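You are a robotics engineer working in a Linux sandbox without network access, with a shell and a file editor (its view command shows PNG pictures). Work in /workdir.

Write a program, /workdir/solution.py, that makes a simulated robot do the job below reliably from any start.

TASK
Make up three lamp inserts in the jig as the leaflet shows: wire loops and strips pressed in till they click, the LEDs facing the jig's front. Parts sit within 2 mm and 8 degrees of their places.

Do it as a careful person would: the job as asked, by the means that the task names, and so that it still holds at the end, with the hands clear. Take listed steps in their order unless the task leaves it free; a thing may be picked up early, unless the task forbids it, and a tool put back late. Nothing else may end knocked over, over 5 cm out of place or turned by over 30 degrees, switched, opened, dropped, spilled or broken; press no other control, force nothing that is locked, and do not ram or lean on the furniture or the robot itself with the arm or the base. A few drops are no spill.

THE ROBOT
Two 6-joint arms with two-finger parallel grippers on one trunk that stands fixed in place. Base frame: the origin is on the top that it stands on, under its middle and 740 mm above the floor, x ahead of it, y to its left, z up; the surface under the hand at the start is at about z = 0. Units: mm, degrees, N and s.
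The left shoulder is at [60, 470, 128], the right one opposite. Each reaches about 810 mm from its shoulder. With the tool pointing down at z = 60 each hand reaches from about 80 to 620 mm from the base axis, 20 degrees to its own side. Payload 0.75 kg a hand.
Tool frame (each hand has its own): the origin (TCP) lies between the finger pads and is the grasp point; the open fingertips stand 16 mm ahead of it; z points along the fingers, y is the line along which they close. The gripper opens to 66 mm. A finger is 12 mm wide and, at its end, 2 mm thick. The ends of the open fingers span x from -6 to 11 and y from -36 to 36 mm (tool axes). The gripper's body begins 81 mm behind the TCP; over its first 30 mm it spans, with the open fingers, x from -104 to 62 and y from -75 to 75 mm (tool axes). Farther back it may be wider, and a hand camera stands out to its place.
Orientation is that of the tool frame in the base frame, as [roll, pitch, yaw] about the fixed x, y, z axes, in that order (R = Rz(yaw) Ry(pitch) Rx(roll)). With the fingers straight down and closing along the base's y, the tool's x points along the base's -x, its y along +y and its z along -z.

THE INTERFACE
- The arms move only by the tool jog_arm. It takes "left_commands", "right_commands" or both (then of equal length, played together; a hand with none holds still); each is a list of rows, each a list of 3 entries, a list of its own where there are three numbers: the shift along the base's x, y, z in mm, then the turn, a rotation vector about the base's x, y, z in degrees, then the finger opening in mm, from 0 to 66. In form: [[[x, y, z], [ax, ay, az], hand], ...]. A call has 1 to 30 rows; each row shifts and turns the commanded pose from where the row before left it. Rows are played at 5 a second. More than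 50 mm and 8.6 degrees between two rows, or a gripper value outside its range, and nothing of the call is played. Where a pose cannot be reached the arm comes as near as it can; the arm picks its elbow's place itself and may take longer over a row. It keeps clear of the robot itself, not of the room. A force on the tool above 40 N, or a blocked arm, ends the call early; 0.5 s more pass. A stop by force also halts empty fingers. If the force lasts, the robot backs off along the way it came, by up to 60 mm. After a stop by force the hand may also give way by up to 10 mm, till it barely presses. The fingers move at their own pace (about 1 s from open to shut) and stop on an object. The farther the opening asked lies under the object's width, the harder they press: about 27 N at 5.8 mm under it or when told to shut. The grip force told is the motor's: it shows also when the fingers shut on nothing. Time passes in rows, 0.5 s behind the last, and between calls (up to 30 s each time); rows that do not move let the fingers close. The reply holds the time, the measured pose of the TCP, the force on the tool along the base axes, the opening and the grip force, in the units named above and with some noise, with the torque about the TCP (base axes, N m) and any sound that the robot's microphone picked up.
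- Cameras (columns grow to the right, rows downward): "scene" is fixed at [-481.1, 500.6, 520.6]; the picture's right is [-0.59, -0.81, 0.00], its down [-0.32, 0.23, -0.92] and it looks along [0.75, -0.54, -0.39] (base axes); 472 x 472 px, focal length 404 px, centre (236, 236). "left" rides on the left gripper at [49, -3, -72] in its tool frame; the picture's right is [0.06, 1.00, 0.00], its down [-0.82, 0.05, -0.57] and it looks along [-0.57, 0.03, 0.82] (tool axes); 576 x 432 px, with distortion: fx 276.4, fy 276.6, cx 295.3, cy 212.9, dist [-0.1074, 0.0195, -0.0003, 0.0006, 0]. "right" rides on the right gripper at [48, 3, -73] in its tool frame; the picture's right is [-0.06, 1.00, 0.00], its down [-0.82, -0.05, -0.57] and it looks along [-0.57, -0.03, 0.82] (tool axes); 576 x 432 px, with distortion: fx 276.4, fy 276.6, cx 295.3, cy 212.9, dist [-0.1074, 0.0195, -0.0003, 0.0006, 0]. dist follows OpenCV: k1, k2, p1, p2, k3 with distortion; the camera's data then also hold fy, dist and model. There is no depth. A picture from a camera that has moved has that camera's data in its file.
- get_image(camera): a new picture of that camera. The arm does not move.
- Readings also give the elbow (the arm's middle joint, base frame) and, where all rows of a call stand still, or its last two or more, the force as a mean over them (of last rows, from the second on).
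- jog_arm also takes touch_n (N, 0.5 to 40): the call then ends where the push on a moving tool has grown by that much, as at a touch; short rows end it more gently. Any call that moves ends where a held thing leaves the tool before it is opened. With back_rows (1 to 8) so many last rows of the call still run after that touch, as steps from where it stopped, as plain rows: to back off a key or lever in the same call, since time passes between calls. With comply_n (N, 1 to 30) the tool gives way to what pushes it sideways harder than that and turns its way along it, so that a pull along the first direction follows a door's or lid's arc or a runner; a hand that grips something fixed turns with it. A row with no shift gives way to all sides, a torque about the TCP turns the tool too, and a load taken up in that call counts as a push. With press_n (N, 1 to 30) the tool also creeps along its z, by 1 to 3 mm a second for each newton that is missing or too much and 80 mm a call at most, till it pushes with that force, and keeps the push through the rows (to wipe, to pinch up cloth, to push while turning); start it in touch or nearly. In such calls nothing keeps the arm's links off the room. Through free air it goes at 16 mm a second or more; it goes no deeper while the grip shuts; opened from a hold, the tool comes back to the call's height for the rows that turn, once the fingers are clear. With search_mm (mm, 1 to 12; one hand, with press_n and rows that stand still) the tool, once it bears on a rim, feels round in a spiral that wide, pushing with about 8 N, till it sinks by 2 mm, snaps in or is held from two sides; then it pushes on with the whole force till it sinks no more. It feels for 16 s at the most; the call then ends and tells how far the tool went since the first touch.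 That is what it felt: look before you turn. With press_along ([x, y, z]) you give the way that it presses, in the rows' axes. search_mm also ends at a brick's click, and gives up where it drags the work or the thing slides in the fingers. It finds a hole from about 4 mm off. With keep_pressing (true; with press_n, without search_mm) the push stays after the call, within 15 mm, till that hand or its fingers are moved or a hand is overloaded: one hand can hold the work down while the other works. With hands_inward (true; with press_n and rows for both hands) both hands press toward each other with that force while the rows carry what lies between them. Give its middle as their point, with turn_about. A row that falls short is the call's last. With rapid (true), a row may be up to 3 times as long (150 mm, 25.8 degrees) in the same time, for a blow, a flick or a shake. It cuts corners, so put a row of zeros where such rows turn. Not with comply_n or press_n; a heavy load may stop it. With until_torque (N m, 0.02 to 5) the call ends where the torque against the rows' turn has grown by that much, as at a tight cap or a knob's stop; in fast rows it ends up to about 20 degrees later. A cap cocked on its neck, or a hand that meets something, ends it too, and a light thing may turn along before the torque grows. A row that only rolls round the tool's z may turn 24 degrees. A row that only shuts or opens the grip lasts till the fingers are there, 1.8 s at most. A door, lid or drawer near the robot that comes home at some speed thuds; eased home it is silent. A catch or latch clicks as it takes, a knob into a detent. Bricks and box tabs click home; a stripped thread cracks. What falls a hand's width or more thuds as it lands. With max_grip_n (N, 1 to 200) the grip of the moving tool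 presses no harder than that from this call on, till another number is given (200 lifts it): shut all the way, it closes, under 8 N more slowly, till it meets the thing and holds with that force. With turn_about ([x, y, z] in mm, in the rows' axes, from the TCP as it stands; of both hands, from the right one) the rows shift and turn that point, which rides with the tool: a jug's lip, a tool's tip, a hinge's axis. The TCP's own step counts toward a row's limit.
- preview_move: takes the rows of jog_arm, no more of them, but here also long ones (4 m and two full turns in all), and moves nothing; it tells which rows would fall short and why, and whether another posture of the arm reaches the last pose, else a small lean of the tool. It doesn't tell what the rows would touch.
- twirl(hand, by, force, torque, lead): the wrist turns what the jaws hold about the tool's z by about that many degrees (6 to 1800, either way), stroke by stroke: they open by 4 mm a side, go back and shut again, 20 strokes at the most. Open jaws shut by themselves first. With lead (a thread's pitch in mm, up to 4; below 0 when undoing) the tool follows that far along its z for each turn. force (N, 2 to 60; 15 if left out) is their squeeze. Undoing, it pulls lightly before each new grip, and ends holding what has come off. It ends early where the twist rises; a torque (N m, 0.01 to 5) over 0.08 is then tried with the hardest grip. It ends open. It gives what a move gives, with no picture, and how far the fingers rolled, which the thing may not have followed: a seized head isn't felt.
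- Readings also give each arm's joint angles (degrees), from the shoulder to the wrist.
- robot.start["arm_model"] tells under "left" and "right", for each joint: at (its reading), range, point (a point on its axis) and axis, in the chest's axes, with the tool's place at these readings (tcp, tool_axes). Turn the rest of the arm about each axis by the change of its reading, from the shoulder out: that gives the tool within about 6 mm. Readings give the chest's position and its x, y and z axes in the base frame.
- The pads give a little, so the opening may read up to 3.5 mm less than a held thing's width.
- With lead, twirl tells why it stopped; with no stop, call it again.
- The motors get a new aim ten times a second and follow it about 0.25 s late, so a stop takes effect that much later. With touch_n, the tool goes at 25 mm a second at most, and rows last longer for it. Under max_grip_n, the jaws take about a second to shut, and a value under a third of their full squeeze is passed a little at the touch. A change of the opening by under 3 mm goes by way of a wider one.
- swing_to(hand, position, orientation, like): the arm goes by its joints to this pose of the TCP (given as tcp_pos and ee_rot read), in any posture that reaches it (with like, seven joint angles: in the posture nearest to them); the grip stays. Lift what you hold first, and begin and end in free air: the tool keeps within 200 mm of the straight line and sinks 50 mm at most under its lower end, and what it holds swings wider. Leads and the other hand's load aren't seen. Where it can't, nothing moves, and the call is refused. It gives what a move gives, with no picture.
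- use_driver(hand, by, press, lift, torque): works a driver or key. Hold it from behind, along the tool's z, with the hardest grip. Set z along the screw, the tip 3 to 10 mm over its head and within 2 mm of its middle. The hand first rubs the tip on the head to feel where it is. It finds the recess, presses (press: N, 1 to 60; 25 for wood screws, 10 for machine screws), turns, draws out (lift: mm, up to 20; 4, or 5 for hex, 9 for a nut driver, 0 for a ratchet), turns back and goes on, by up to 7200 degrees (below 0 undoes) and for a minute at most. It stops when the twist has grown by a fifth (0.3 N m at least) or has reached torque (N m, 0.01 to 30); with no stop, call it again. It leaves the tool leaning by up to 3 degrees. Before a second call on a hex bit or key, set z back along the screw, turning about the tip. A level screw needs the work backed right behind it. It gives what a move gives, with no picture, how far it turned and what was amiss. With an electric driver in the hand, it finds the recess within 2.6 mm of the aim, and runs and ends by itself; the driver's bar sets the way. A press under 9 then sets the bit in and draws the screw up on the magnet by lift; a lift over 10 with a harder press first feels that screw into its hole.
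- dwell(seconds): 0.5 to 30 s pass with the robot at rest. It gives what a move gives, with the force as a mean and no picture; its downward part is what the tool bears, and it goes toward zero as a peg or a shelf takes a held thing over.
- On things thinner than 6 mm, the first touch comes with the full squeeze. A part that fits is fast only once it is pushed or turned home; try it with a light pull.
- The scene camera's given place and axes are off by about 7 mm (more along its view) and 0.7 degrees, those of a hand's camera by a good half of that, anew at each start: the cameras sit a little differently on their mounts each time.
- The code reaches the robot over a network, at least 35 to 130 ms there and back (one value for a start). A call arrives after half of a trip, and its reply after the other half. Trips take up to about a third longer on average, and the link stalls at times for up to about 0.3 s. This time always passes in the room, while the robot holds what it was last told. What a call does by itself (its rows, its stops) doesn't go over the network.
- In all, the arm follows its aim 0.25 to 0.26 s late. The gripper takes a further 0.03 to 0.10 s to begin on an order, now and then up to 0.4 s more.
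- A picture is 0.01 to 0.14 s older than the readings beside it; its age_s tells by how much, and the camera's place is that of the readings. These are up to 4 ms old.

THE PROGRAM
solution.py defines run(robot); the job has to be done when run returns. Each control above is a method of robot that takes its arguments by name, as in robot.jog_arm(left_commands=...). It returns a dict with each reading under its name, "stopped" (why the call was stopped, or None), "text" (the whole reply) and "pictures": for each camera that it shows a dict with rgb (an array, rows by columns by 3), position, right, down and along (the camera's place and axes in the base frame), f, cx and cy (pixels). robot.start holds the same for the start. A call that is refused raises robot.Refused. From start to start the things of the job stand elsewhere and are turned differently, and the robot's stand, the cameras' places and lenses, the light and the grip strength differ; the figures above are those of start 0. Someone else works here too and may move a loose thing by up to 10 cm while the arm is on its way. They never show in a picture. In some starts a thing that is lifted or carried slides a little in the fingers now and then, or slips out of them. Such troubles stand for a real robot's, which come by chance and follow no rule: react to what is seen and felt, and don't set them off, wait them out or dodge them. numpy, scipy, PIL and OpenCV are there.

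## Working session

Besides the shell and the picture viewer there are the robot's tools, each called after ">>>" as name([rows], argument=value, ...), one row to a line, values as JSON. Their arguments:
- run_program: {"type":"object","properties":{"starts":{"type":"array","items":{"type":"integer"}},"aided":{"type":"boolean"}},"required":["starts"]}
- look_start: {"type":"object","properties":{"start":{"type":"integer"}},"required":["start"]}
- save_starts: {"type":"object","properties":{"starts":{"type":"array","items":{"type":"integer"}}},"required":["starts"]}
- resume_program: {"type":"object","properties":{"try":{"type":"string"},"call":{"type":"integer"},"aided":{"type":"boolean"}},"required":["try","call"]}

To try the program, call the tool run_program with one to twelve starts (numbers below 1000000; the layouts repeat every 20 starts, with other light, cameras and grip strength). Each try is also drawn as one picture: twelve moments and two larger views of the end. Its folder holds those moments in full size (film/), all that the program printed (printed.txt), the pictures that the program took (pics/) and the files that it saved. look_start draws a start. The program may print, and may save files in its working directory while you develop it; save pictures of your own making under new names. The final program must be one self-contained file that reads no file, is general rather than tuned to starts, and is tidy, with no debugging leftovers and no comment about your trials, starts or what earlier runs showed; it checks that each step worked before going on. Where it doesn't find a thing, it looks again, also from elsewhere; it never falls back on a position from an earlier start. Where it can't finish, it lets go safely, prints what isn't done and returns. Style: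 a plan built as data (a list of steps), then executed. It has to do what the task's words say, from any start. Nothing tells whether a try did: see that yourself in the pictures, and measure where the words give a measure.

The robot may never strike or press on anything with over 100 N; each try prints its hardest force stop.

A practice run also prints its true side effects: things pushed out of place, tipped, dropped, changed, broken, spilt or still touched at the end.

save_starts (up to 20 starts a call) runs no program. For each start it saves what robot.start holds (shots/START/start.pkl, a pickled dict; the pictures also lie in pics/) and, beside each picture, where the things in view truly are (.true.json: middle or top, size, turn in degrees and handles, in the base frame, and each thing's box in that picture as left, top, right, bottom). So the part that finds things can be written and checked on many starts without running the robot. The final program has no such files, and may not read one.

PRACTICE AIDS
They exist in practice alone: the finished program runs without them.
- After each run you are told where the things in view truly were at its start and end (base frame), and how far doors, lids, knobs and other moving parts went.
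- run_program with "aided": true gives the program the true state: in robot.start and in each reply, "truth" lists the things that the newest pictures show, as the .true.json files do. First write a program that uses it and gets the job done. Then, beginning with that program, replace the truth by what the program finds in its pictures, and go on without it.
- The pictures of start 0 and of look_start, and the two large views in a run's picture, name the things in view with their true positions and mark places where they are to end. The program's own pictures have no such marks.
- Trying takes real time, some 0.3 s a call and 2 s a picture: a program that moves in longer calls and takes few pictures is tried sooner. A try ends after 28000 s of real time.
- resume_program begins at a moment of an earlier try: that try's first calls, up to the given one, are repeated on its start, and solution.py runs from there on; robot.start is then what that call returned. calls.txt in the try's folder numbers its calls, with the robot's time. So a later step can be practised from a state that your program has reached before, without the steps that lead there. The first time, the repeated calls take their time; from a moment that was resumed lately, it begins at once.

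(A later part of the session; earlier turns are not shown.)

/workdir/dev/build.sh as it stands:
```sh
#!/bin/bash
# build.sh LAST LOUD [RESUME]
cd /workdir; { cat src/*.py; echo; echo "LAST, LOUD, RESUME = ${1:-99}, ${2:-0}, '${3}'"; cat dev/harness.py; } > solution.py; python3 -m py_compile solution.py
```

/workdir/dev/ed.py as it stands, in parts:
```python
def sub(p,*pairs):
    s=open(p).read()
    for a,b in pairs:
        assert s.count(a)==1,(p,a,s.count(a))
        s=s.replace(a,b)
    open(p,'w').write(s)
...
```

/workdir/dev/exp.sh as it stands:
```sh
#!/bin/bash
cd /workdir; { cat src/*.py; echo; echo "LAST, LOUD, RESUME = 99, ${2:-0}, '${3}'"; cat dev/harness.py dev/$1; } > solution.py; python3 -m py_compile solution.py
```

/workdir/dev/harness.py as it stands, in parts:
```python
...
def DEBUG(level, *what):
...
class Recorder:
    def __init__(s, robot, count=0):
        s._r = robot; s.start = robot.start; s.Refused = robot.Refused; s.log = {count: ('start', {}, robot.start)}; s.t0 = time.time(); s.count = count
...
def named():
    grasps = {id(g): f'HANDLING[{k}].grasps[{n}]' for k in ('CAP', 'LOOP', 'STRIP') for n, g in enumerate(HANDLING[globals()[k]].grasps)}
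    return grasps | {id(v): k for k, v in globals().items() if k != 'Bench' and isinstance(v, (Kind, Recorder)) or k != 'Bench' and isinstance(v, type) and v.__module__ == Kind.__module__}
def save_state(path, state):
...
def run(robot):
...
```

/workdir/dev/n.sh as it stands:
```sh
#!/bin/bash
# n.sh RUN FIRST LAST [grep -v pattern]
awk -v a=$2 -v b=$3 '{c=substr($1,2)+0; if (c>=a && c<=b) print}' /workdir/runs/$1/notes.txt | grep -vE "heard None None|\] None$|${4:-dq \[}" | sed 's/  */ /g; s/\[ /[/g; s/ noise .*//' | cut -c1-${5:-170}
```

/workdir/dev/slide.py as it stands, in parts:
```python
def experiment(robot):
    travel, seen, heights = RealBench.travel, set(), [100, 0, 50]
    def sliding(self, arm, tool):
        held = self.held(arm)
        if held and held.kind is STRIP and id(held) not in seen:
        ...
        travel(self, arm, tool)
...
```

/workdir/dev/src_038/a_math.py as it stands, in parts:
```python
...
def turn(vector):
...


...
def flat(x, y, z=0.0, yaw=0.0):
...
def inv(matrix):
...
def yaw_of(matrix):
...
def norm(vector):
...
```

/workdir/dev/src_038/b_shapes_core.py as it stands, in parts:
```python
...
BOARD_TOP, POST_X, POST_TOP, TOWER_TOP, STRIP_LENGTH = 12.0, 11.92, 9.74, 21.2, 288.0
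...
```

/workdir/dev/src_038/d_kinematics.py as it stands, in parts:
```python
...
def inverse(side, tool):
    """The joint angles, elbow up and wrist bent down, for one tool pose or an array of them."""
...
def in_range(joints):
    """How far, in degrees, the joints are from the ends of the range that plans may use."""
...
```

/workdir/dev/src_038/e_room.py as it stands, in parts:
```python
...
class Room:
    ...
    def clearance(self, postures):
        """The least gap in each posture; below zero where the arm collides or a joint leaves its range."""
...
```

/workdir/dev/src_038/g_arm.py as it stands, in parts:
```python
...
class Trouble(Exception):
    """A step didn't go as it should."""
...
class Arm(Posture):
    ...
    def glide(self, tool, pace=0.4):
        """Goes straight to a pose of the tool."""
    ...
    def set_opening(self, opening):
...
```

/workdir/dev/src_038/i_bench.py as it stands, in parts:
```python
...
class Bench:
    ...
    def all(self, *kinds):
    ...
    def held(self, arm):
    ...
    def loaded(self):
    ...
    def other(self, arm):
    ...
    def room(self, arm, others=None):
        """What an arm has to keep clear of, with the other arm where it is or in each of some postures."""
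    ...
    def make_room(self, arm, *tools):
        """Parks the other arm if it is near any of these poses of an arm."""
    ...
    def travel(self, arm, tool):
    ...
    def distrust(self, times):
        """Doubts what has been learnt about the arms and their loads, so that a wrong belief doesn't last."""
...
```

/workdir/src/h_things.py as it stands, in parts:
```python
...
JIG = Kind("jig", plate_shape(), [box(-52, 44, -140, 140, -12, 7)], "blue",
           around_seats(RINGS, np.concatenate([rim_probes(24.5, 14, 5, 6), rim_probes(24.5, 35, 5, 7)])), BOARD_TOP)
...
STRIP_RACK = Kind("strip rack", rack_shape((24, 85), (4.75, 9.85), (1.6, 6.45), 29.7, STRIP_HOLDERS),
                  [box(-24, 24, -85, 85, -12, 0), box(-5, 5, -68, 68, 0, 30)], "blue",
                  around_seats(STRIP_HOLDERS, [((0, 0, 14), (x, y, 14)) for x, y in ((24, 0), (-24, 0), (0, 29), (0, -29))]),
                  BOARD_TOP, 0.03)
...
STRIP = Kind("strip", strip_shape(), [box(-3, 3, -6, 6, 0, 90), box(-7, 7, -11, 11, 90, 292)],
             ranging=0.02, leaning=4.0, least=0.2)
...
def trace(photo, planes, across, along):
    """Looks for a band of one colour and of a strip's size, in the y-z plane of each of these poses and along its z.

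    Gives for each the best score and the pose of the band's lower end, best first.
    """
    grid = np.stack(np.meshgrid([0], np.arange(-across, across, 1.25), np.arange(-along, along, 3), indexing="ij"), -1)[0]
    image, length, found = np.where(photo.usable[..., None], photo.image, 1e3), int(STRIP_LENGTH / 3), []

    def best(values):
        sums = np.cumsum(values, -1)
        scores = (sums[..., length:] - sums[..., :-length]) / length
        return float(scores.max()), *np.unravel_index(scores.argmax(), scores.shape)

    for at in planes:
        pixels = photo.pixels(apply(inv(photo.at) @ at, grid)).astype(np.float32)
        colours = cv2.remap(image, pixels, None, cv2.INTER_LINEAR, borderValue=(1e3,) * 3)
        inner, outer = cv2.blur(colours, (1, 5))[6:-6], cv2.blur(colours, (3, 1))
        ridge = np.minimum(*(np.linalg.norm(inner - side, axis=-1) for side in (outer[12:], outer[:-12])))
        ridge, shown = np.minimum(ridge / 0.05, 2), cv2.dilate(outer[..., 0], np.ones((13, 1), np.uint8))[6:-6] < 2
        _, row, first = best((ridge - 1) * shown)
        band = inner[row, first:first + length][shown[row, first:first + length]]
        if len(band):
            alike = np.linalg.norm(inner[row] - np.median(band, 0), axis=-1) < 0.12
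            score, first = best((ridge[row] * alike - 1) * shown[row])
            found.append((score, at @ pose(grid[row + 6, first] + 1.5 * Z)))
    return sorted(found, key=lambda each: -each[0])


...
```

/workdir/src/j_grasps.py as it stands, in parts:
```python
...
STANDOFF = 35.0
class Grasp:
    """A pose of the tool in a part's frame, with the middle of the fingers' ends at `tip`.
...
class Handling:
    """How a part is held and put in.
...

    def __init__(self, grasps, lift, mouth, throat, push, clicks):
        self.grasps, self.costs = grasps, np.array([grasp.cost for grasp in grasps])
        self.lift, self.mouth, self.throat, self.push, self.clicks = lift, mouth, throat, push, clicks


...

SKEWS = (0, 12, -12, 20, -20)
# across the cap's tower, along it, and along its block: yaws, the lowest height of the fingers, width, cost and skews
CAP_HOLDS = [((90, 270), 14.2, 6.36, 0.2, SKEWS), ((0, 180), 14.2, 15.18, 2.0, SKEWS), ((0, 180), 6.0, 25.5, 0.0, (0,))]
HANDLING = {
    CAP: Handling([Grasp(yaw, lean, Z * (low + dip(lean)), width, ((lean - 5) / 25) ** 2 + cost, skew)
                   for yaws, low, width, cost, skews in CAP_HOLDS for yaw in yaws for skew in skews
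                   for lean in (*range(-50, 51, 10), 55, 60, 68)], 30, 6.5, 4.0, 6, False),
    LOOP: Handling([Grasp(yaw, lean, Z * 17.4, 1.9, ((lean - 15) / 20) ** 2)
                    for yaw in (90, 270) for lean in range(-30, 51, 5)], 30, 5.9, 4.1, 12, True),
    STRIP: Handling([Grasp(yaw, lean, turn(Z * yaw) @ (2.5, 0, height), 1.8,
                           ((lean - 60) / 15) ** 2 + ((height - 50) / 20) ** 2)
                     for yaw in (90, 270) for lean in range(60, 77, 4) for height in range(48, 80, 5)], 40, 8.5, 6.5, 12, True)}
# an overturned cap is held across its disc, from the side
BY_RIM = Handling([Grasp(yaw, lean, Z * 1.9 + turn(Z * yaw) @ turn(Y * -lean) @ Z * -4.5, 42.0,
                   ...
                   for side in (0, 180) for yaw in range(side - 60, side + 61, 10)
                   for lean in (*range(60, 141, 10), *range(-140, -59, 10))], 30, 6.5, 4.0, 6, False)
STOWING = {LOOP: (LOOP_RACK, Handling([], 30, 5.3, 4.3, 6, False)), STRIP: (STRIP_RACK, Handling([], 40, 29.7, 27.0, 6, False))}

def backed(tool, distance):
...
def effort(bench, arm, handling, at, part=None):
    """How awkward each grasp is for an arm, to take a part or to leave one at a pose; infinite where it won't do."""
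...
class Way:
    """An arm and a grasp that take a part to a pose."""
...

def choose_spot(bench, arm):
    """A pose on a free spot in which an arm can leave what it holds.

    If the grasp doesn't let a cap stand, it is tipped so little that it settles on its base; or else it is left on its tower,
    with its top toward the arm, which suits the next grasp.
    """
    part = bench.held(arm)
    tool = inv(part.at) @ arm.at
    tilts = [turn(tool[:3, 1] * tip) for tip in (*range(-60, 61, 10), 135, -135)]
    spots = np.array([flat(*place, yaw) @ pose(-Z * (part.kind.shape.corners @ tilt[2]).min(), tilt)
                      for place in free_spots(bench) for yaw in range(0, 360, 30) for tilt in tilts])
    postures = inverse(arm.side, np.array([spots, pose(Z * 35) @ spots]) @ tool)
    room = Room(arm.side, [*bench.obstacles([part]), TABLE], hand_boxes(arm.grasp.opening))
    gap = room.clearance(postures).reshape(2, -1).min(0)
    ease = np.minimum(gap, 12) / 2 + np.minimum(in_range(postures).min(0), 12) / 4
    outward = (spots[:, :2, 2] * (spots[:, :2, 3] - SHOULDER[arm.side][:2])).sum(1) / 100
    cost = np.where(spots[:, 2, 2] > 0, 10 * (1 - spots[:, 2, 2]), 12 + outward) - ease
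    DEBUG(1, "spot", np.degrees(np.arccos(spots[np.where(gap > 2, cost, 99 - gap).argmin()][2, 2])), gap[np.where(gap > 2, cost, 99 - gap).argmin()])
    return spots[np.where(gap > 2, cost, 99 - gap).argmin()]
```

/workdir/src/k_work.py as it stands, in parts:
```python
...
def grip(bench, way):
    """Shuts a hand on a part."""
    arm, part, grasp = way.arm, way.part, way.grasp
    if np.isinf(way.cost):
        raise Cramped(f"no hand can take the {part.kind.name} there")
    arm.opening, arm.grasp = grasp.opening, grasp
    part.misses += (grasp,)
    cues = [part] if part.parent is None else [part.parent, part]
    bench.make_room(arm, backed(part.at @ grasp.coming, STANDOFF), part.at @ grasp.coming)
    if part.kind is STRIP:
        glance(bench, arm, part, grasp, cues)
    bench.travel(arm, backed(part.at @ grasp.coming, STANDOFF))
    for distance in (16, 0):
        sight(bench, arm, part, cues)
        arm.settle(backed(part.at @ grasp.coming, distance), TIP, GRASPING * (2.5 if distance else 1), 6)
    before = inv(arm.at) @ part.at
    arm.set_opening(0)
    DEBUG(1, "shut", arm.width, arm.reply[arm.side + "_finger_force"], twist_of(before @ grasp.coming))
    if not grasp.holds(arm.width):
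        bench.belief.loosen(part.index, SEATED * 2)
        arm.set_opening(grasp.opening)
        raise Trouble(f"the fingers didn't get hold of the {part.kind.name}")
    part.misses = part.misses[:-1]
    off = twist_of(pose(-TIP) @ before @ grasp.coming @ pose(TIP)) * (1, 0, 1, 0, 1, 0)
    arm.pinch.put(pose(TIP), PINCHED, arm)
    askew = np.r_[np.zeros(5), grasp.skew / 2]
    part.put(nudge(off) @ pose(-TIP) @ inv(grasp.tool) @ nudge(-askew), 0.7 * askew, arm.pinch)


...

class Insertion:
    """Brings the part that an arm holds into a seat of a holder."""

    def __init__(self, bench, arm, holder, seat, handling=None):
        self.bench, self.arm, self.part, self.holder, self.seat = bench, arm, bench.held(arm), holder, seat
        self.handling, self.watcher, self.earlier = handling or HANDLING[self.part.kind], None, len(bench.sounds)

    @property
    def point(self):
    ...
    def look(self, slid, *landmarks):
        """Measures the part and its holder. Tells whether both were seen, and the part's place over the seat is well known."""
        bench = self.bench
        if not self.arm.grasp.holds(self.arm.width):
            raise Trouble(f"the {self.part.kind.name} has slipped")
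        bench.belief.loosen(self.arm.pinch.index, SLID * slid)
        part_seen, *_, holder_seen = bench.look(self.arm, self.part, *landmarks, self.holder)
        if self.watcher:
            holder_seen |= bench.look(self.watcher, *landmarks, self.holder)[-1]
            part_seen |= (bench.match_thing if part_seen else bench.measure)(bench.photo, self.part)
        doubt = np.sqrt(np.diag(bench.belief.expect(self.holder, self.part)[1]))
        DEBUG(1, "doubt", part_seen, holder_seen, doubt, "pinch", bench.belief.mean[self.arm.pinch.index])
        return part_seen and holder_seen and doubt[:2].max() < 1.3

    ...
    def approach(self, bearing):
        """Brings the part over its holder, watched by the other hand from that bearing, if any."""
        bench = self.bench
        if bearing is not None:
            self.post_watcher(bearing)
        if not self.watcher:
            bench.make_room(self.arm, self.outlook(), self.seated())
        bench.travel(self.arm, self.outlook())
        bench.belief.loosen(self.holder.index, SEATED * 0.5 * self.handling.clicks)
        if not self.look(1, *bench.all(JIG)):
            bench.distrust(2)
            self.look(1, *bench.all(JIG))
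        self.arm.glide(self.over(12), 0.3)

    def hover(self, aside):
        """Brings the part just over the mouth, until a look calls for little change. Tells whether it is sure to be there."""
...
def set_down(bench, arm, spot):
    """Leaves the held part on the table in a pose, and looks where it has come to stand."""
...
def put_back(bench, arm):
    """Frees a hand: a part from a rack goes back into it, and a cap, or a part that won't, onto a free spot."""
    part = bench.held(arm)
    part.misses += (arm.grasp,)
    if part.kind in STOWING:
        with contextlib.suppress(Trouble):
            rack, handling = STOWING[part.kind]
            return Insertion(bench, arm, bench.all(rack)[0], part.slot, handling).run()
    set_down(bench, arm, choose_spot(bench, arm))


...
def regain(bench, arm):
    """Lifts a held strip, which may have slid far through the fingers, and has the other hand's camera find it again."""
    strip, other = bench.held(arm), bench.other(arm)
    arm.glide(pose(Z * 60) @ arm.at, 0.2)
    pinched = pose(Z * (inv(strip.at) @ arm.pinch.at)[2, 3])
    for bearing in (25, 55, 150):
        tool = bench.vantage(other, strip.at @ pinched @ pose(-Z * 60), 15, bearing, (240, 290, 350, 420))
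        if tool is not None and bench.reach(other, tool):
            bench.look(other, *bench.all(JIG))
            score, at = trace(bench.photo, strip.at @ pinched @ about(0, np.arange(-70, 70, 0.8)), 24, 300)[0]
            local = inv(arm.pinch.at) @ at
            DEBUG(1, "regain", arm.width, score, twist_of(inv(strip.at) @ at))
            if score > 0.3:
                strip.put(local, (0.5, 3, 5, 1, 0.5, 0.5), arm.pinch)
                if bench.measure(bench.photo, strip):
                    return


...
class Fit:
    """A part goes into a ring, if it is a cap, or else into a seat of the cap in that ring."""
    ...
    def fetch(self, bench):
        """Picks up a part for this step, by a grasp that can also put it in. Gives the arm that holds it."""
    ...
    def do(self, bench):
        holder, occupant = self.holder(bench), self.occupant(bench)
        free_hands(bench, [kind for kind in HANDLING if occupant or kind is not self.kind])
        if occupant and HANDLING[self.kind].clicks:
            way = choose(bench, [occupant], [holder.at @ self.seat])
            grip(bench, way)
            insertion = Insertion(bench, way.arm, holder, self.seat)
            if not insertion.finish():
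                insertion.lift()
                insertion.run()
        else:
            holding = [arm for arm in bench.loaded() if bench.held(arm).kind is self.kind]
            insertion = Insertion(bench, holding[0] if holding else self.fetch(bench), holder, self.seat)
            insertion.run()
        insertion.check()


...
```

```bash
cd /workdir; python3 - <<'E'
import sys; sys.path.insert(0,'dev')
from ed import *
sub('src/h_things.py',('int(STRIP_LENGTH / 3), []','int(STRIP_LENGTH / 3), [(-1.0, planes[0])]'))
sub('src/k_work.py',('''            bench.distrust(2)
            self.look(1, *bench.all(JIG))
''','''            bench.distrust(2)
            self.look(1, *bench.all(JIG))
        if self.part.kind is STRIP and not self.part_seen:
            raise Trouble("the strip isn't seen where it was taken")
'''),
('''        part_seen, *_, holder_seen = bench.look(self.arm''','''        self.part_seen, *_, holder_seen = bench.look(self.arm'''),
('''            part_seen |= (bench.match_thing if part_seen else bench.measure)(bench.photo, self.part)''','''            self.part_seen |= (bench.match_thing if self.part_seen else bench.measure)(bench.photo, self.part)'''),
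('''DEBUG(1, "doubt", part_seen,''','''DEBUG(1, "doubt", self.part_seen,'''),
('''        return part_seen and holder_seen''','''        return self.part_seen and holder_seen'''),
('''        self.handling, self.watcher, self.earlier = handling or HANDLING[self.part.kind], None, len(bench.sounds)
''','''        self.handling, self.watcher, self.earlier = handling or HANDLING[self.part.kind], None, len(bench.sounds)
        self.part_seen = False
'''))
E
dev/exp.sh slide.py 0 auto
```

```text
(no output)
```

>>> resume_program(try="038_start150", call=280)

```text
start 150: the program ran to its end; ended at 961 s after 433 calls; force stops 1, the hardest at 40 N; side effects: none; picture: runs/047_start150/film.png
truly, at the start (base frame, mm): switch cap middle [419.0, 145.0, 11.0], turned 151.0 degrees; switch cap middle [332.0, 292.0, 11.0], turned 103.0 degrees; switch cap middle [439.0, 230.0, 11.0], turned -80.0 degrees; wire loop middle [289.0, -129.0, 24.0], turned -90.0 degrees; wire loop middle [289.0, -174.0, 24.0], turned -90.0 degrees; light strip middle [417.0, 448.0, 156.0], turned 180.0 degrees; wire loop middle [289.0, -219.0, 24.0], turned -90.0 degrees; wire loop middle [341.0, -129.0, 24.0], turned -90.0 degrees; light strip middle [417.0, 390.0, 156.0], turned -180.0 degrees; wire loop middle [341.0, -174.0, 24.0], turned -90.0 degrees; wire loop middle [341.0, -221.0, 24.0], turned -90.0 degrees; light strip middle [417.0, 332.0, 156.0], turned -180.0 degrees; insert leaflet middle [591.0, 163.0, 133.0], turned -92.0 degrees; white knob middle [270.0, -410.0, 8.0], turned -90.0 degrees; battery middle [363.0, -432.0, 35.0], turned -90.0 degrees; battery middle [363.0, -480.0, 35.0], turned -90.0 degrees
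truly, at the end (base frame, mm): switch cap middle [317.0, 10.0, 23.0], turned 179.0 degrees; switch cap middle [316.0, 100.0, 23.0], turned -179.0 degrees; switch cap middle [316.0, 190.0, 23.0], turned 178.0 degrees; wire loop middle [331.0, 10.0, 28.0], turned 0.0 degrees; wire loop middle [330.0, 190.0, 28.0], turned -2.0 degrees; light strip middle [196.0, 145.0, 9.0], turned 0.0 degrees; wire loop middle [331.0, 100.0, 28.0], turned 1.0 degrees; wire loop middle [307.0, 10.0, 28.0], turned -1.0 degrees; light strip middle [319.0, 100.0, 169.0], turned 178.0 degrees; wire loop middle [306.0, 190.0, 28.0], turned -1.0 degrees; wire loop middle [307.0, 99.0, 28.0], turned 0.0 degrees; light strip middle [389.0, 401.0, 13.0], turned -180.0 degrees; led stick middle [407.0, -432.0, 44.0], turned -90.0 degrees; battery middle [363.0, -432.0, 35.0], turned -90.0 degrees; led stick middle [407.0, -480.0, 44.0], turned -90.0 degrees; battery middle [363.0, -480.0, 35.0], turned -90.0 degrees
/workdir/runs/038_start150/state10.pkl
[293] SLIDE from [317.18  66.25 157.91]
[294] width 0.40
strip in the right ring: something is in the left hand's way
strip in the right ring: the strip doesn't sit right
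strip in the right ring: the strip isn't seen where it was
strip in the right ring: the strip isn't seen where it was
strip in the right ring: the fingers didn't get hold of the strip
strip in the right ring: the strip isn't seen where it was
strip in the right ring: the strip isn't seen where it was
strip in the right ring: the strip isn't seen where it was
[478] SLIDE from [314.96 154.48  57.09]
[479] width 0.70
strip in the middle ring: something is in the left hand's way
[555] SLIDE from [319.37 245.99 104.39]
[556] width 0.40
strip in the left ring: the left arm was stopped: stopped in row 3 (left hand): the force on the tool passed its limit at 40 N (the readings are from after the stop); the commanded pose is now the measured one
strip in the left ring: the strip doesn't go in
solution.py:1717: RuntimeWarning: invalid value encountered in arccos
  DEBUG(1, "spot", np.degrees(np.arccos(spots[np.where(gap > 2, cost, 99 - gap).argmin()][2, 2])), gap[np.where(gap > 2, cost, 99 - gap).argmin()])
putting back: the strip isn't seen where it was
strip in the left ring: no strip is found
strip in the left ring: no strip is found
strip in the left ring: no strip is found
strip in the left ring: no strip is found
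strip in the left ring: no strip is found
strip in the left ring: no strip is found
Not done: strip in the right ring; strip in the left ring
calls 713 pics 136 wall 990 cpu 106
```

```bash
cd /workdir; dev/n.sh 047_start150 293 350 'dq \[|step \[|see jig|see ring' 170 | head -120
```

```text
[293] SLIDE from [317.18 66.25 157.91]
[294] width 0.40
[296] see strip True 0.81 inn [1.23 1.66 -1.01 0.48 -1.77 0.21] prior [0.56 2.39 1.2 2.5 0.64 0.64]
[296] see cap False 0.00 inn [0. 0. 0. 0. 0. 0.] prior [4.13 3.12 3.73 0.85 0.94 1.33]
[296] see cap False 0.00 inn [0. 0. 0. 0. 0. 0.] prior [5.17 3.85 4.88 3.14 3.18 6.16]
[297] see cap True 0.71 inn [1.21 0.44 1.14 -0.08 -0.34 -0.39] prior [0.7 0.67 0.68 0.71 0.72 1.16]
[297] see strip True 0.60 inn [4.23 -1.04 -1.76 -4.11 -0.92 -0.06] prior [3.52 3.19 3.33 1.74 0.73 0.97]
[297] doubt True True [2.37 2.25 0.94 1.03 0.78 1.02] pinch [-0.84 -0.04 0.54 0.58 2.61 -1.19]
[298] see strip True 0.78 inn [-0.38 2.95 0.05 -0.04 0.01 -0.03] prior [0.42 4.43 2.31 4.56 0.51 0.76]
[298] see cap False 0.00 inn [0. 0. 0. 0. 0. 0.] prior [6.35 4.49 5.69 0.96 1.25 1.27]
[298] see cap False 0.00 inn [0. 0. 0. 0. 0. 0.] prior [7.07 5.02 6.51 3.17 3.29 6.15]
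[299] see cap True 0.71 inn [1.09 0.66 0.95 -0.1 -0.11 -0.08] prior [0.68 0.63 0.64 0.49 0.51 0.6 ]
[299] see strip True 0.55 inn [5.17 3.46 14.19 -2.33 0.08 -1.19] prior [5.24 4.51 5.07 2.88 1.19 1.38]
[299] doubt True True [2.93 2.89 0.88 1.36 1.13 1.17] pinch [-2.97 0.02 0.17 0.57 5.22 -0.91]
[304] TROUBLE something is in the left hand's way
[305] vantage 240.00 15.07 32.20 50.00 0.00 25.00 [30.] [90.21 -1.33 119.85 -60.04 50.11 96.36]
[307] regain 0.40 0.67 [0. -70.29 -51.63 -36.4 -0. 0. ]
[307] see strip True 0.25 inn [-1.62 1.01 0.19 0.25 0.72 0.39] prior [5.31 8.18 6.98 3.46 1.62 1.32]
[307] == 10 strip in the right ring wall 68
[307] vantage 195.00 28.04 30.73 50.00 0.00 12.00 [30.] [81.65 10.21 112.34 -64.54 41.71 96.55]
[310] see strip True 0.92 inn [-1.96 3.43 1.28 -0.33 0.76 -0.54] prior [1.25 5.1 3.99 2.34 0.74 0.88]
[310] see cap False 0.00 inn [0. 0. 0. 0. 0. 0.] prior [4.36 3.67 3.76 1.18 1.29 1.53]
[310] see cap False 0.00 inn [0. 0. 0. 0. 0. 0.] prior [5.04 4.21 4.76 3.26 3.3 6.21]
[311] see cap True 0.72 inn [1.37 1.43 1.01 -0.33 -0.12 0.1 ] prior [0.67 0.62 0.65 0.64 0.65 1.1 ]
[311] see strip True 0.31 inn [2.38 -5.81 -6.87 -0.46 0.2 -0.17] prior [5.02 5.27 4.49 2.29 1.21 1.34]
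[311] doubt True True [2.71 0.86 1.86 0.79 1.24 1.28] pinch [-3.07 -0.01 -1.49 1.2 4.83 -0.27]
[312] see strip True 0.94 inn [-0.27 9.24 3.58 2.98 0.14 -0.53] prior [1. 10.02 2.79 4.56 0.65 0.89]
[312] see cap False 0.00 inn [0. 0. 0. 0. 0. 0.] prior [5.02 4.31 5.36 1.23 1.53 1.34]
[312] see cap False 0.00 inn [0. 0. 0. 0. 0. 0.] prior [5.62 4.77 6.1 3.27 3.4 6.16]
[313] see cap True 0.74 inn [0.89 0.64 0.7 -0.07 -0.04 0.09] prior [0.77 0.69 0.69 0.53 0.55 0.68]
[313] see strip True 0.28 inn [-1.07 -6.19 -2.99 -1.8 -0.27 0.6 ] prior [5.6 6.83 6.19 3.06 1.51 1.42]
[313] doubt True True [3.02 0.91 2.02 0.77 1.41 1.3 ] pinch [-4.71 -0.02 -0.93 1.26 3.84 -0.32]
[316] settled [1.17 -0.68 2.4 1. -0.37 0.14] 2
[317] see strip True 0.91 inn [-0.29 1.52 0.61 -0.32 0.18 -0.52] prior [0.31 3.13 1.49 1.25 0.41 0.77]
[317] see cap False 0.00 inn [0. 0. 0. 0. 0. 0.] prior [3.12 2.87 2.34 0.91 1.34 1.13]
[317] see cap False 0.00 inn [0. 0. 0. 0. 0. 0.] prior [4.15 3.49 3.86 3.17 3.32 6.12]
[318] see cap True 0.63 inn [1.48 0.85 -0.25 0.19 -0.24 2.44] prior [0.65 0.51 0.59 0.43 0.44 0.5 ]
[318] see strip True 0.47 inn [-1.93 2.26 -0.34 0.89 -0.51 1.78] prior [3.08 1.98 2.14 1.02 1.3 1.26]
[318] doubt True True [2.22 1.29 1.42 0.77 1.2 1.18] pinch [-4.94 -0.01 -0.6 1.32 2.82 -0.23]
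[323] settled [-0.07 0.04 0.49 1.04 -0.28 0.66] 5
[325] settled [-0.49 -0.31 -1.16 0.95 -0.46 0.42] 1
[326] see strip True 0.93 inn [0.01 2.57 0.36 0.56 -0.01 -0.58] prior [0.27 2.97 1.19 1.2 0.37 0.73]
[326] see cap False 0.00 inn [0. 0. 0. 0. 0. 0.] prior [2.33 2.62 1.76 0.8 1.22 0.96]
[326] see cap False 0.00 inn [0. 0. 0. 0. 0. 0.] prior [3.6 3.31 3.54 3.14 3.27 6.09]
[327] see cap True 0.67 inn [1.38 0.92 -0.2 0.23 -0.17 2.18] prior [0.63 0.46 0.57 0.38 0.39 0.44]
[327] see strip True 0.48 inn [0.77 0.64 -0.17 0.01 -0.44 1.44] prior [2.19 2.09 1.51 1.02 1.16 1.08]
[327] doubt True True [1.94 1.16 1.23 0.74 1.13 1.09] pinch [-4.9 -0.01 -0.29 1.34 2.64 -0.25]
[328] settled [0.17 0.18 -0.15 1.13 -0.73 0.87] 1
[329] vantage 195.00 25.04 29.68 40.00 0.00 25.00 [28.94] [79.63 11.87 109.92 -48.6 40.76 82.68]
[332] see strip True 0.92 inn [-0.07 2.38 0.38 0.53 0.05 -0.7 ] prior [0.47 4.87 1.4 2.18 0.38 0.7 ]
[332] see cap False 0.00 inn [0. 0. 0. 0. 0. 0.] prior [2.52 2.67 1.96 0.91 1.3 1.32]
[332] see cap False 0.00 inn [0. 0. 0. 0. 0. 0.] prior [3.55 3.39 3.52 3.17 3.3 6.16]
[333] see cap True 0.73 inn [0.98 -0.23 0.65 0.48 -0.17 1.87] prior [0.61 0.51 0.55 0.61 0.62 1.08]
[333] see strip False 0.18 inn [0.65 -3.27 -0.21 -1.08 -0.06 0.09] prior [2.32 3.98 2.01 1.86 1.14 0.99]
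[333] doubt True True [2.46 3.99 2.09 1.93 1.24 1.22] pinch [-5. -0.01 -0.16 1.4 2.39 -0.24]
[334] see strip True 0.92 inn [-0.05 1.89 0.3 0.19 0.03 -0.5 ] prior [0.99 10.47 2.49 4.87 0.55 0.8 ]
[334] see cap False 0.00 inn [0. 0. 0. 0. 0. 0.] prior [5.08 4.32 5.37 1.26 1.58 1.33]
[334] see cap False 0.00 inn [0. 0. 0. 0. 0. 0.] prior [5.66 4.8 6.11 3.29 3.43 6.16]
[335] see cap True 0.72 inn [1.51 0.37 0.6 0.11 -0.35 1.1 ] prior [0.82 0.7 0.7 0.56 0.56 0.77]
[335] see strip False 0.19 inn [1.18 -3.46 0. -1.51 0.49 -0.28] prior [5.45 7.68 6.3 3.49 1.52 1.34]
[335] doubt True True [5.44 7.67 6.3 3.52 1.56 1.45] pinch [-5.19 -0.01 0.15 1.46 2.01 -0.23]
[338] settled [-0.21 -0.15 0.08 0.18 0.16 -0.36] 2
[339] see strip True 0.92 inn [-0.03 0.27 0.24 -1.32 -0.02 -0.28] prior [0.41 6.95 1.49 3.45 0.34 0.75]
[339] see cap False 0.00 inn [0. 0. 0. 0. 0. 0.] prior [5.44 4.24 5.8 1.25 1.53 1.32]
[339] see cap False 0.00 inn [0. 0. 0. 0. 0. 0.] prior [6.09 4.71 6.58 3.28 3.4 6.16]
[340] see cap True 0.71 inn [1.79 1.2 0.33 0.23 -0.27 0.96] prior [0.74 0.54 0.58 0.47 0.47 0.59]
[340] see strip True 0.45 inn [1.54 -0.78 0.68 -0.54 -0.41 0.69] prior [5.33 6.61 5.89 3. 1.49 1.36]
[340] doubt True True [3.02 1.7 1.66 1.01 1.38 1.28] pinch [-5.27 -0.01 0.68 1.47 2.75 -0.24]
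[342] settled [-0.08 0.15 0.68 0.3 0.08 -0.16] 2
[344] settled [-0.04 -0.43 -2.2 0.65 0.01 -0.19] 1
[345] see strip True 0.91 inn [-0.06 1.91 0.19 -0.25 0. -0.31] prior [0.27 2.99 1.18 1.36 0.29 0.69]
[345] see cap False 0.00 inn [0. 0. 0. 0. 0. 0.] prior [3.15 2.98 1.9 0.92 1.38 1.13]
[345] see cap False 0.00 inn [0. 0. 0. 0. 0. 0.] prior [4.17 3.61 3.63 3.17 3.34 6.12]
[346] see cap True 0.70 inn [1.46 1.01 0.46 0.01 -0.07 0.79] prior [0.7 0.49 0.57 0.43 0.42 0.51]
[346] see strip True 0.41 inn [0.66 0.12 -0.23 -0.24 0.24 0.41] prior [3.06 2.4 1.72 1.19 1.31 1.19]
[346] doubt True True [2.56 1.46 1.37 0.9 1.31 1.21] pinch [-5.28 -0.01 0.9 1.48 2.82 -0.24]
[349] settled [-0.38 0.07 -0.44 1.06 0.27 -0.01] 3
[350] press 0 [1.26 0.4 -3.51 0.81 -0.26 0.18] False [-2.6, 3.1, 3.6]
```

```bash
cd /workdir; dev/build.sh 99 0
```

```text
(no output)
```

>>> run_program(starts=[77,105,129,147,77,105,129,147])

```text
start 77: the program ran to its end; ended at 523 s after 352 calls; force stops 0; side effects: none; picture: runs/048_start77/film.png
truly, at the start (base frame, mm): switch cap middle [195.0, 293.0, 11.0], turned -56.0 degrees; switch cap middle [130.0, 75.0, 11.0], turned 155.0 degrees; switch cap middle [96.0, 341.0, 11.0], turned -10.0 degrees; wire loop middle [239.0, -179.0, 24.0], turned -90.0 degrees; wire loop middle [239.0, -224.0, 24.0], turned -90.0 degrees; light strip middle [367.0, 398.0, 156.0], turned 180.0 degrees; wire loop middle [291.0, -179.0, 24.0], turned -90.0 degrees; light strip middle [367.0, 340.0, 156.0], turned 180.0 degrees; wire loop middle [291.0, -224.0, 24.0], turned -90.0 degrees; wire loop middle [291.0, -271.0, 24.0], turned -90.0 degrees; light strip middle [367.0, 282.0, 156.0], turned 180.0 degrees; insert leaflet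 middle [467.0, 17.0, 133.0], turned -95.0 degrees; led stick middle [357.0, -482.0, 44.0], turned -90.0 degrees; battery middle [313.0, -482.0, 35.0], turned -90.0 degrees; led stick middle [357.0, -530.0, 44.0], turned -90.0 degrees; battery middle [313.0, -530.0, 35.0], turned -90.0 degrees
truly, at the end (base frame, mm): switch cap middle [267.0, 140.0, 23.0], turned 178.0 degrees; switch cap middle [267.0, -40.0, 23.0], turned 177.0 degrees; switch cap middle [267.0, 50.0, 23.0], turned 178.0 degrees; wire loop middle [257.0, 50.0, 28.0], turned -2.0 degrees; wire loop middle [281.0, 139.0, 28.0], turned 2.0 degrees; light strip middle [269.0, -40.0, 169.0], turned 178.0 degrees; wire loop middle [281.0, 49.0, 28.0], turned -1.0 degrees; wire loop middle [257.0, -40.0, 28.0], turned -3.0 degrees; light strip middle [269.0, 50.0, 169.0], turned 178.0 degrees; wire loop middle [257.0, 140.0, 28.0], turned -3.0 degrees; wire loop middle [281.0, -41.0, 28.0], turned 0.0 degrees; light strip middle [269.0, 140.0, 169.0], turned 177.0 degrees; led stick middle [357.0, -482.0, 44.0], turned -90.0 degrees; battery middle [313.0, -482.0, 35.0], turned -90.0 degrees; led stick middle [357.0, -530.0, 44.0], turned -90.0 degrees; battery middle [313.0, -530.0, 35.0], turned -90.0 degrees
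All three inserts are made up.
calls 352 pics 97 wall 942 cpu 89

start 105: the program ran to its end; ended at 523 s after 354 calls; force stops 0; side effects: none; picture: runs/048_start105/film.png
truly, at the start (base frame, mm): switch cap middle [309.0, 425.0, 11.0], turned -142.0 degrees; switch cap middle [122.0, 2.0, 11.0], turned -25.0 degrees; wire loop middle [239.0, -229.0, 24.0], turned -90.0 degrees; wire loop middle [239.0, -274.0, 24.0], turned -90.0 degrees; light strip middle [367.0, 348.0, 156.0], turned 180.0 degrees; wire loop middle [239.0, -319.0, 24.0], turned -90.0 degrees; wire loop middle [291.0, -229.0, 24.0], turned -90.0 degrees; light strip middle [367.0, 290.0, 156.0], turned 180.0 degrees; wire loop middle [291.0, -274.0, 24.0], turned -90.0 degrees; wire loop middle [291.0, -321.0, 24.0], turned -90.0 degrees; light strip middle [367.0, 232.0, 156.0], turned 180.0 degrees; insert leaflet middle [519.0, -23.0, 133.0], turned -105.0 degrees; led stick middle [357.0, -532.0, 44.0], turned -90.0 degrees; battery middle [313.0, -532.0, 35.0], turned -90.0 degrees; white knob middle [220.0, -510.0, 8.0], turned -90.0 degrees; led stick middle [357.0, -580.0, 44.0], turned -90.0 degrees
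truly, at the end (base frame, mm): switch cap middle [267.0, 90.0, 23.0], turned 180.0 degrees; switch cap middle [267.0, -90.0, 23.0], turned -178.0 degrees; switch cap middle [267.0, 0.0, 23.0], turned 179.0 degrees; wire loop middle [281.0, 0.0, 28.0], turned 0.0 degrees; wire loop middle [257.0, 90.0, 28.0], turned 1.0 degrees; light strip middle [269.0, -90.0, 169.0], turned -178.0 degrees; wire loop middle [281.0, 90.0, 28.0], turned 0.0 degrees; wire loop middle [257.0, -90.0, 28.0], turned 2.0 degrees; light strip middle [269.0, 0.0, 169.0], turned 180.0 degrees; wire loop middle [281.0, -90.0, 28.0], turned 0.0 degrees; wire loop middle [257.0, 0.0, 28.0], turned -2.0 degrees; light strip middle [269.0, 90.0, 169.0], turned 179.0 degrees; led stick middle [357.0, -532.0, 44.0], turned -90.0 degrees; battery middle [313.0, -532.0, 35.0], turned -90.0 degrees; led stick middle [357.0, -580.0, 44.0], turned -90.0 degrees; battery middle [313.0, -580.0, 35.0], turned -90.0 degrees
All three inserts are made up.
calls 354 pics 98 wall 945 cpu 85

start 129: the program ran to its end; ended at 511 s after 339 calls; force stops 0; side effects: none; picture: runs/048_start129/film.png
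truly, at the start (base frame, mm): switch cap middle [148.0, 154.0, 11.0], turned 15.0 degrees; switch cap middle [468.0, 431.0, 11.0], turned -90.0 degrees; switch cap middle [190.0, 415.0, 11.0], turned 179.0 degrees; light strip middle [367.0, 448.0, 156.0], turned 180.0 degrees; wire loop middle [239.0, -219.0, 24.0], turned -90.0 degrees; wire loop middle [291.0, -129.0, 24.0], turned -90.0 degrees; light strip middle [367.0, 390.0, 156.0], turned 180.0 degrees; wire loop middle [291.0, -174.0, 24.0], turned -90.0 degrees; wire loop middle [291.0, -221.0, 24.0], turned -90.0 degrees; light strip middle [367.0, 332.0, 156.0], turned 180.0 degrees; insert leaflet middle [546.0, 138.0, 133.0], turned -90.0 degrees; led stick middle [357.0, -432.0, 44.0], turned -90.0 degrees; battery middle [313.0, -432.0, 35.0], turned -90.0 degrees; led stick middle [357.0, -480.0, 44.0], turned -90.0 degrees; battery middle [313.0, -480.0, 35.0], turned -90.0 degrees; led stick middle [357.0, -528.0, 44.0], turned -90.0 degrees
truly, at the end (base frame, mm): switch cap middle [267.0, 10.0, 23.0], turned -179.0 degrees; switch cap middle [267.0, 190.0, 23.0], turned -179.0 degrees; switch cap middle [267.0, 100.0, 23.0], turned -180.0 degrees; wire loop middle [281.0, 11.0, 28.0], turned -1.0 degrees; wire loop middle [281.0, 191.0, 28.0], turned -2.0 degrees; light strip middle [269.0, 10.0, 169.0], turned -178.0 degrees; wire loop middle [257.0, 100.0, 28.0], turned 1.0 degrees; wire loop middle [257.0, 10.0, 28.0], turned 2.0 degrees; light strip middle [269.0, 100.0, 169.0], turned -179.0 degrees; wire loop middle [257.0, 190.0, 28.0], turned 2.0 degrees; wire loop middle [281.0, 100.0, 28.0], turned 0.0 degrees; light strip middle [269.0, 190.0, 169.0], turned -179.0 degrees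; led stick middle [357.0, -432.0, 44.0], turned -90.0 degrees; battery middle [313.0, -432.0, 35.0], turned -90.0 degrees; led stick middle [357.0, -480.0, 44.0], turned -90.0 degrees; battery middle [313.0, -480.0, 35.0], turned -90.0 degrees
All three inserts are made up.
calls 339 pics 97 wall 925 cpu 95

start 147: the program ran to its end; ended at 551 s after 396 calls; force stops 0; side effects: none; picture: runs/048_start147/film.png
truly, at the start (base frame, mm): switch cap middle [338.0, 368.0, 11.0], turned -137.0 degrees; switch cap middle [107.0, 269.0, 11.0], turned -2.0 degrees; switch cap middle [190.0, 153.0, 11.0], turned -69.0 degrees; wire loop middle [289.0, -229.0, 24.0], turned -90.0 degrees; light strip middle [417.0, 348.0, 156.0], turned 180.0 degrees; wire loop middle [341.0, -229.0, 24.0], turned -90.0 degrees; light strip middle [417.0, 290.0, 156.0], turned 180.0 degrees; wire loop middle [341.0, -274.0, 24.0], turned -90.0 degrees; wire loop middle [341.0, -321.0, 24.0], turned -90.0 degrees; light strip middle [417.0, 232.0, 156.0], turned 180.0 degrees; led stick middle [407.0, -532.0, 44.0], turned -90.0 degrees; battery middle [363.0, -532.0, 35.0], turned -90.0 degrees; led stick middle [407.0, -580.0, 44.0], turned -90.0 degrees; battery middle [363.0, -580.0, 35.0], turned -90.0 degrees; insert leaflet middle [547.0, -48.0, 133.0], turned -89.0 degrees; led stick middle [407.0, -628.0, 44.0], turned -90.0 degrees
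truly, at the end (base frame, mm): switch cap middle [317.0, 90.0, 23.0], turned 180.0 degrees; switch cap middle [317.0, 0.0, 23.0], turned -179.0 degrees; switch cap middle [317.0, -90.0, 23.0], turned -180.0 degrees; wire loop middle [307.0, 0.0, 28.0], turned 1.0 degrees; wire loop middle [331.0, 90.0, 28.0], turned 0.0 degrees; light strip middle [319.0, -90.0, 169.0], turned -180.0 degrees; wire loop middle [331.0, 0.0, 28.0], turned 3.0 degrees; wire loop middle [307.0, -90.0, 28.0], turned 1.0 degrees; light strip middle [320.0, 0.0, 169.0], turned -180.0 degrees; wire loop middle [307.0, 90.0, 28.0], turned -1.0 degrees; wire loop middle [331.0, -90.0, 28.0], turned -1.0 degrees; light strip middle [319.0, 90.0, 169.0], turned -179.0 degrees; led stick middle [407.0, -532.0, 44.0], turned -90.0 degrees; battery middle [363.0, -532.0, 35.0], turned -90.0 degrees; white knob middle [270.0, -510.0, 8.0], turned -90.0 degrees; led stick middle [407.0, -580.0, 44.0], turned -90.0 degrees
All three inserts are made up.
calls 396 pics 103 wall 999 cpu 91
```

```bash
cd /workdir; python3 dev/stats.py 048; dev/n.sh 047_start150 478 500 'dq \[|step \[|see jig|see ring|see cap' 150 | head -30;  dev/n.sh 047_start150 555 565 'dq \[|step \[|see jig|see ring|see cap' 150 | head -14
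```

```text
start105 2:n31/e2/f6 | miss 2 TROUBLES 0
start129  | miss 0 TROUBLES 0
start147 9:n49/e1/f3/m9 | miss 11 TROUBLES 0
start77  | miss 3 TROUBLES 0
[478] SLIDE from [314.96 154.48 57.09]
[479] width 0.70
[481] see strip True 0.82 inn [-0.15 0.45 -4.71 1.98 -0.11 -0.25] prior [0.56 2.39 1.2 2.5 0.64 0.64]
[482] see strip True 0.39 inn [0.36 2.63 -1.34 3.2 0.18 0.55] prior [0.74 1.73 1.13 1.81 0.52 0.74]
[482] doubt True True [0.65 0.76 0.81 1.07 0.52 0.81] pinch [3.2 0.01 0.58 -0.06 -1.22 0.13]
[487] TROUBLE something is in the left hand's way
[488] vantage 240.00 15.03 30.95 50.00 0.00 25.00 [30.] [89.56 16.84 98.75 -58.03 51.13 92.73]
[490] regain 0.70 0.47 [0. -42.29 -27.31 -25.2 0. -0. ]
[490] see strip True 0.44 inn [2.86 2.72 2.74 0.18 -0.17 0.1 ] prior [3.96 6.09 6.66 3.37 1.18 1.17]
[490] == 11 strip in the middle ring wall 533
[490] vantage 160.00 27.83 14.49 50.00 0.00 12.00 [28.18] [83.49 38.23 69.62 -53.58 62.33 90.68]
[493] see strip True 0.85 inn [-0.21 3.94 0.11 -0.18 0.01 -0.1 ] prior [0.86 3.75 3.69 2.31 0.68 0.86]
[494] see strip True 0.57 inn [6.36 3.78 0.24 0.37 -0.69 -0.02] prior [3.4 3.97 3.2 2.29 1.01 1.18]
[494] doubt True True [2.56 1.81 1.32 1.11 1.03 1.22] pinch [3.16 0.02 1.2 -0.03 -2.07 0.19]
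[495] see strip True 0.85 inn [-0.14 7.33 -5.62 2.63 0.04 -0.16] prior [0.72 7.29 2.66 4.6 0.65 0.91]
[496] see strip True 0.57 inn [6.27 0.2 5.18 -2.17 -0.5 -0.24] prior [5.5 7.08 4.69 4.27 1.37 1.5 ]
[496] doubt True True [3.15 2.26 1.55 1.27 1.26 1.4 ] pinch [5.63 0.02 1.8 -0.06 -1.44 0.24]
[498] settled [0.3 0.26 1.07 0.22 0.17 -0.34] 1
[499] see strip True 0.82 inn [-0.02 2.88 0.21 -0.21 -0.04 0.04] prior [0.27 2.64 1.47 1.49 0.43 0.89]
[500] see strip True 0.40 inn [0.81 -0.61 1.86 0.38 -1.45 0.74] prior [3.46 2.67 1.95 1.43 1.25 1.34]
[500] doubt True True [1.99 0.67 1.1 0.73 1.15 1.19] pinch [5.36 0.02 1.92 -0.08 -1.43 0.23]
[555] SLIDE from [319.37 245.99 104.39]
[556] width 0.40
[557] heard None stopped in row 3 (left hand): the force on the tool passed its limit at 40 N (the readings are from after the stop); the commanded po
[557] TROUBLE the left arm was stopped: stopped in row 3 (left hand): the force on the tool passed its limit at 40 N (the readings are from after the 
[559] vantage 240.00 17.37 32.57 50.00 0.00 25.00 [30.] [88.21 44.95 39.48 -43.8 70.17 64.07]
[562] regain 0.40 0.25 [-0. -9.82 -42.27 -7.6 -0. -0. ]
[562] vantage 240.00 15.02 47.46 50.00 0.00 25.00 [30.] [82.54 29.06 67.43 -39.32 47.45 55.27]
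[564] regain 0.40 0.40 [0. -24.28 -85.65 -10. -0. -0. ]
[564] see strip True 0.80 inn [3.91 4.54 5.27 0.81 -0.61 1.77] prior [5.53 9.92 7.2 3.59 1.31 1.26]
[564] == 12 strip in the left ring wall 688
[564] vantage 195.00 28.27 31.20 50.00 0.00 12.00 [30.] [84.35 42.89 57.89 -48.64 56.02 74.27]
```

```bash
cd /workdir; python3 - <<'E'
import sys; sys.path.insert(0,'dev')
from ed import *
sub('src/j_grasps.py',
('''SKEWS = (0, 12, -12, 20, -20)
''','''def face_grasps(yaws, heights):
    return [Grasp(yaw, lean, turn(Z * yaw) @ (2.5, 0, height), 1.8, ((lean - 60) / 15) ** 2 + ((height - 50) / 20) ** 2)
            for yaw in yaws for lean in range(60, 77, 4) for height in heights]


SKEWS = (0, 12, -12, 20, -20)
'''),
('''    STRIP: Handling([Grasp(yaw, lean, turn(Z * yaw) @ (2.5, 0, height), 1.8,
                           ((lean - 60) / 15) ** 2 + ((height - 50) / 20) ** 2)
                     for yaw in (90, 270) for lean in range(60, 77, 4) for height in range(48, 80, 5)], 40, 8.5, 6.5, 12, True)}
''','''    STRIP: Handling(face_grasps((90, 270), range(48, 80, 5)), 40, 8.5, 6.5, 12, True)}
# how each hand takes a strip from the other: the right one only holds it, for the left one to take it and put it in
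PASSING = {"left": Handling(face_grasps([90], (63, 68, 73)), 0), "right": Handling(face_grasps([270], (33, 38)), 0)}
'''),
('''    def __init__(self, grasps, lift, mouth, throat, push, clicks):''','''    def __init__(self, grasps, lift=30, mouth=6.5, throat=4.0, push=6, clicks=False):'''),
('''for lean in (*range(-50, 51, 10), 55, 60, 68)], 30, 6.5, 4.0, 6, False),''','''for lean in (*range(-50, 51, 10), 55, 60, 68)]),'''),
('''*range(-140, -59, 10))], 30, 6.5, 4.0, 6, False)''','''*range(-140, -59, 10))])'''),
('''Handling([], 30, 5.3, 4.3, 6, False)), STRIP: (STRIP_RACK, Handling([], 40, 29.7, 27.0, 6, False))}''','''Handling([], 30, 5.3, 4.3)), STRIP: (STRIP_RACK, Handling([], 40, 29.7, 27.0))}'''),
('''def choose_spot(bench, arm):''','''def choose_meeting(bench, giver):
    """The least awkward way for the other hand to take over a strip, and the pose in which it is held out for that."""
    strip, taker = bench.held(giver), bench.other(giver)
    handling, ways = PASSING[taker.side], [Way(np.inf, taker, strip, None, strip.at)]
    places = np.array([flat(*place) for place in itertools.product((150, 200, 250), (-70, 0, 70), (70, 150), range(0, 360, 15))])
    postures = inverse(giver.side, places @ inv(strip.at) @ giver.at)
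    ease = np.minimum(bench.room(giver, []).clearance(postures), 2 * in_range(postures))
    for place, posture, each in zip(places[ease > 16], postures[ease > 16], ease[ease > 16]):
        tools = np.array([backed(place @ grasp.tool, STANDOFF) for grasp in handling.grasps])
        roomy = bench.room(taker, posture).clearance(inverse(taker.side, tools)) > 12
        if roomy.any():
            cost = effort(bench, taker, handling, place, strip) + handling.costs + np.where(roomy, (30 - each) / 5, np.inf)
            cost += norm(posture - giver.joints) / 200
            ways.append(Way(cost.min(), taker, strip, handling.grasps[cost.argmin()], place))
    return min(ways, key=lambda way: way.cost)


def choose_spot(bench, arm):'''))
sub('src/k_work.py',
('''    cues = [part] if part.parent is None else [part.parent, part]
    bench.make_room(arm, backed(part.at @ grasp.coming, STANDOFF), part.at @ grasp.coming)
''','''    cues = [part.parent, part] if isinstance(part.parent, Thing) else [part]
    if part is not bench.held(bench.other(arm)):
        bench.make_room(arm, backed(part.at @ grasp.coming, STANDOFF), part.at @ grasp.coming)
'''),
('''class Insertion:''','''def regrasp(bench, arm):
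    """Passes a strip that isn't held well from hand to hand until it is. Gives the arm that holds the part then."""
    part = bench.held(arm)
    pinch = inv(part.at) @ arm.pinch.at
    if part.kind is not STRIP or arm.side == "left" and pinch[2, 3] < 90 and 0 < -pinch[2, 2] < 0.7 < pinch[1, 2]:
        return arm
    way = choose_meeting(bench, arm)
    DEBUG(1, "meeting", way.cost, way.arm.side, way.goal[:3, 3], yaw_of(way.goal), pinch[:3, 2:].T.ravel())
    bench.travel(arm, way.goal @ inv(part.at) @ arm.at)
    grip(bench, way)
    arm.set_opening(arm.grasp.opening)
    arm.glide(backed(arm.at, STANDOFF), 0.2)
    return way.arm if way.arm.side == "left" else regrasp(bench, way.arm)


class Insertion:'''),
('''            return Insertion(bench, arm, bench.all(rack)[0], part.slot, handling).run()
    set_down(bench, arm, choose_spot(bench, arm))
''','''            return Insertion(bench, regrasp(bench, arm), bench.all(rack)[0], part.slot, handling).run()
    for arm in [arm for arm in bench.loaded() if bench.held(arm) is part]:
        set_down(bench, arm, choose_spot(bench, arm))
'''),
('''Insertion(bench, holding[0] if holding else self.fetch(bench), holder, self.seat)''','''Insertion(bench, regrasp(bench, holding[0] if holding else self.fetch(bench)), holder, self.seat)'''),
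('''DEBUG(1, "regain", arm.width''','''DEBUG(1, "regain", arm.width'''))
sub('src/j_grasps.py',('''np.degrees(np.arccos(spots[np.where(gap > 2, cost, 99 - gap).argmin()][2, 2])), gap''','''spots[np.where(gap > 2, cost, 99 - gap).argmin()][2, 2], gap'''))
s=open('dev/harness.py').read()
s=s.replace("    return grasps | {id(v)","    grasps |= {id(g): f'PASSING[{k!r}].grasps[{n}]' for k in PASSING for n, g in enumerate(PASSING[k].grasps)}\n    return grasps | {id(v)")
open('dev/harness.py','w').write(s)
E
cat >> dev/slide.py <<'E'
Fit.tries = 4
E
dev/exp.sh slide.py 0 auto
```

```text
(no output)
```

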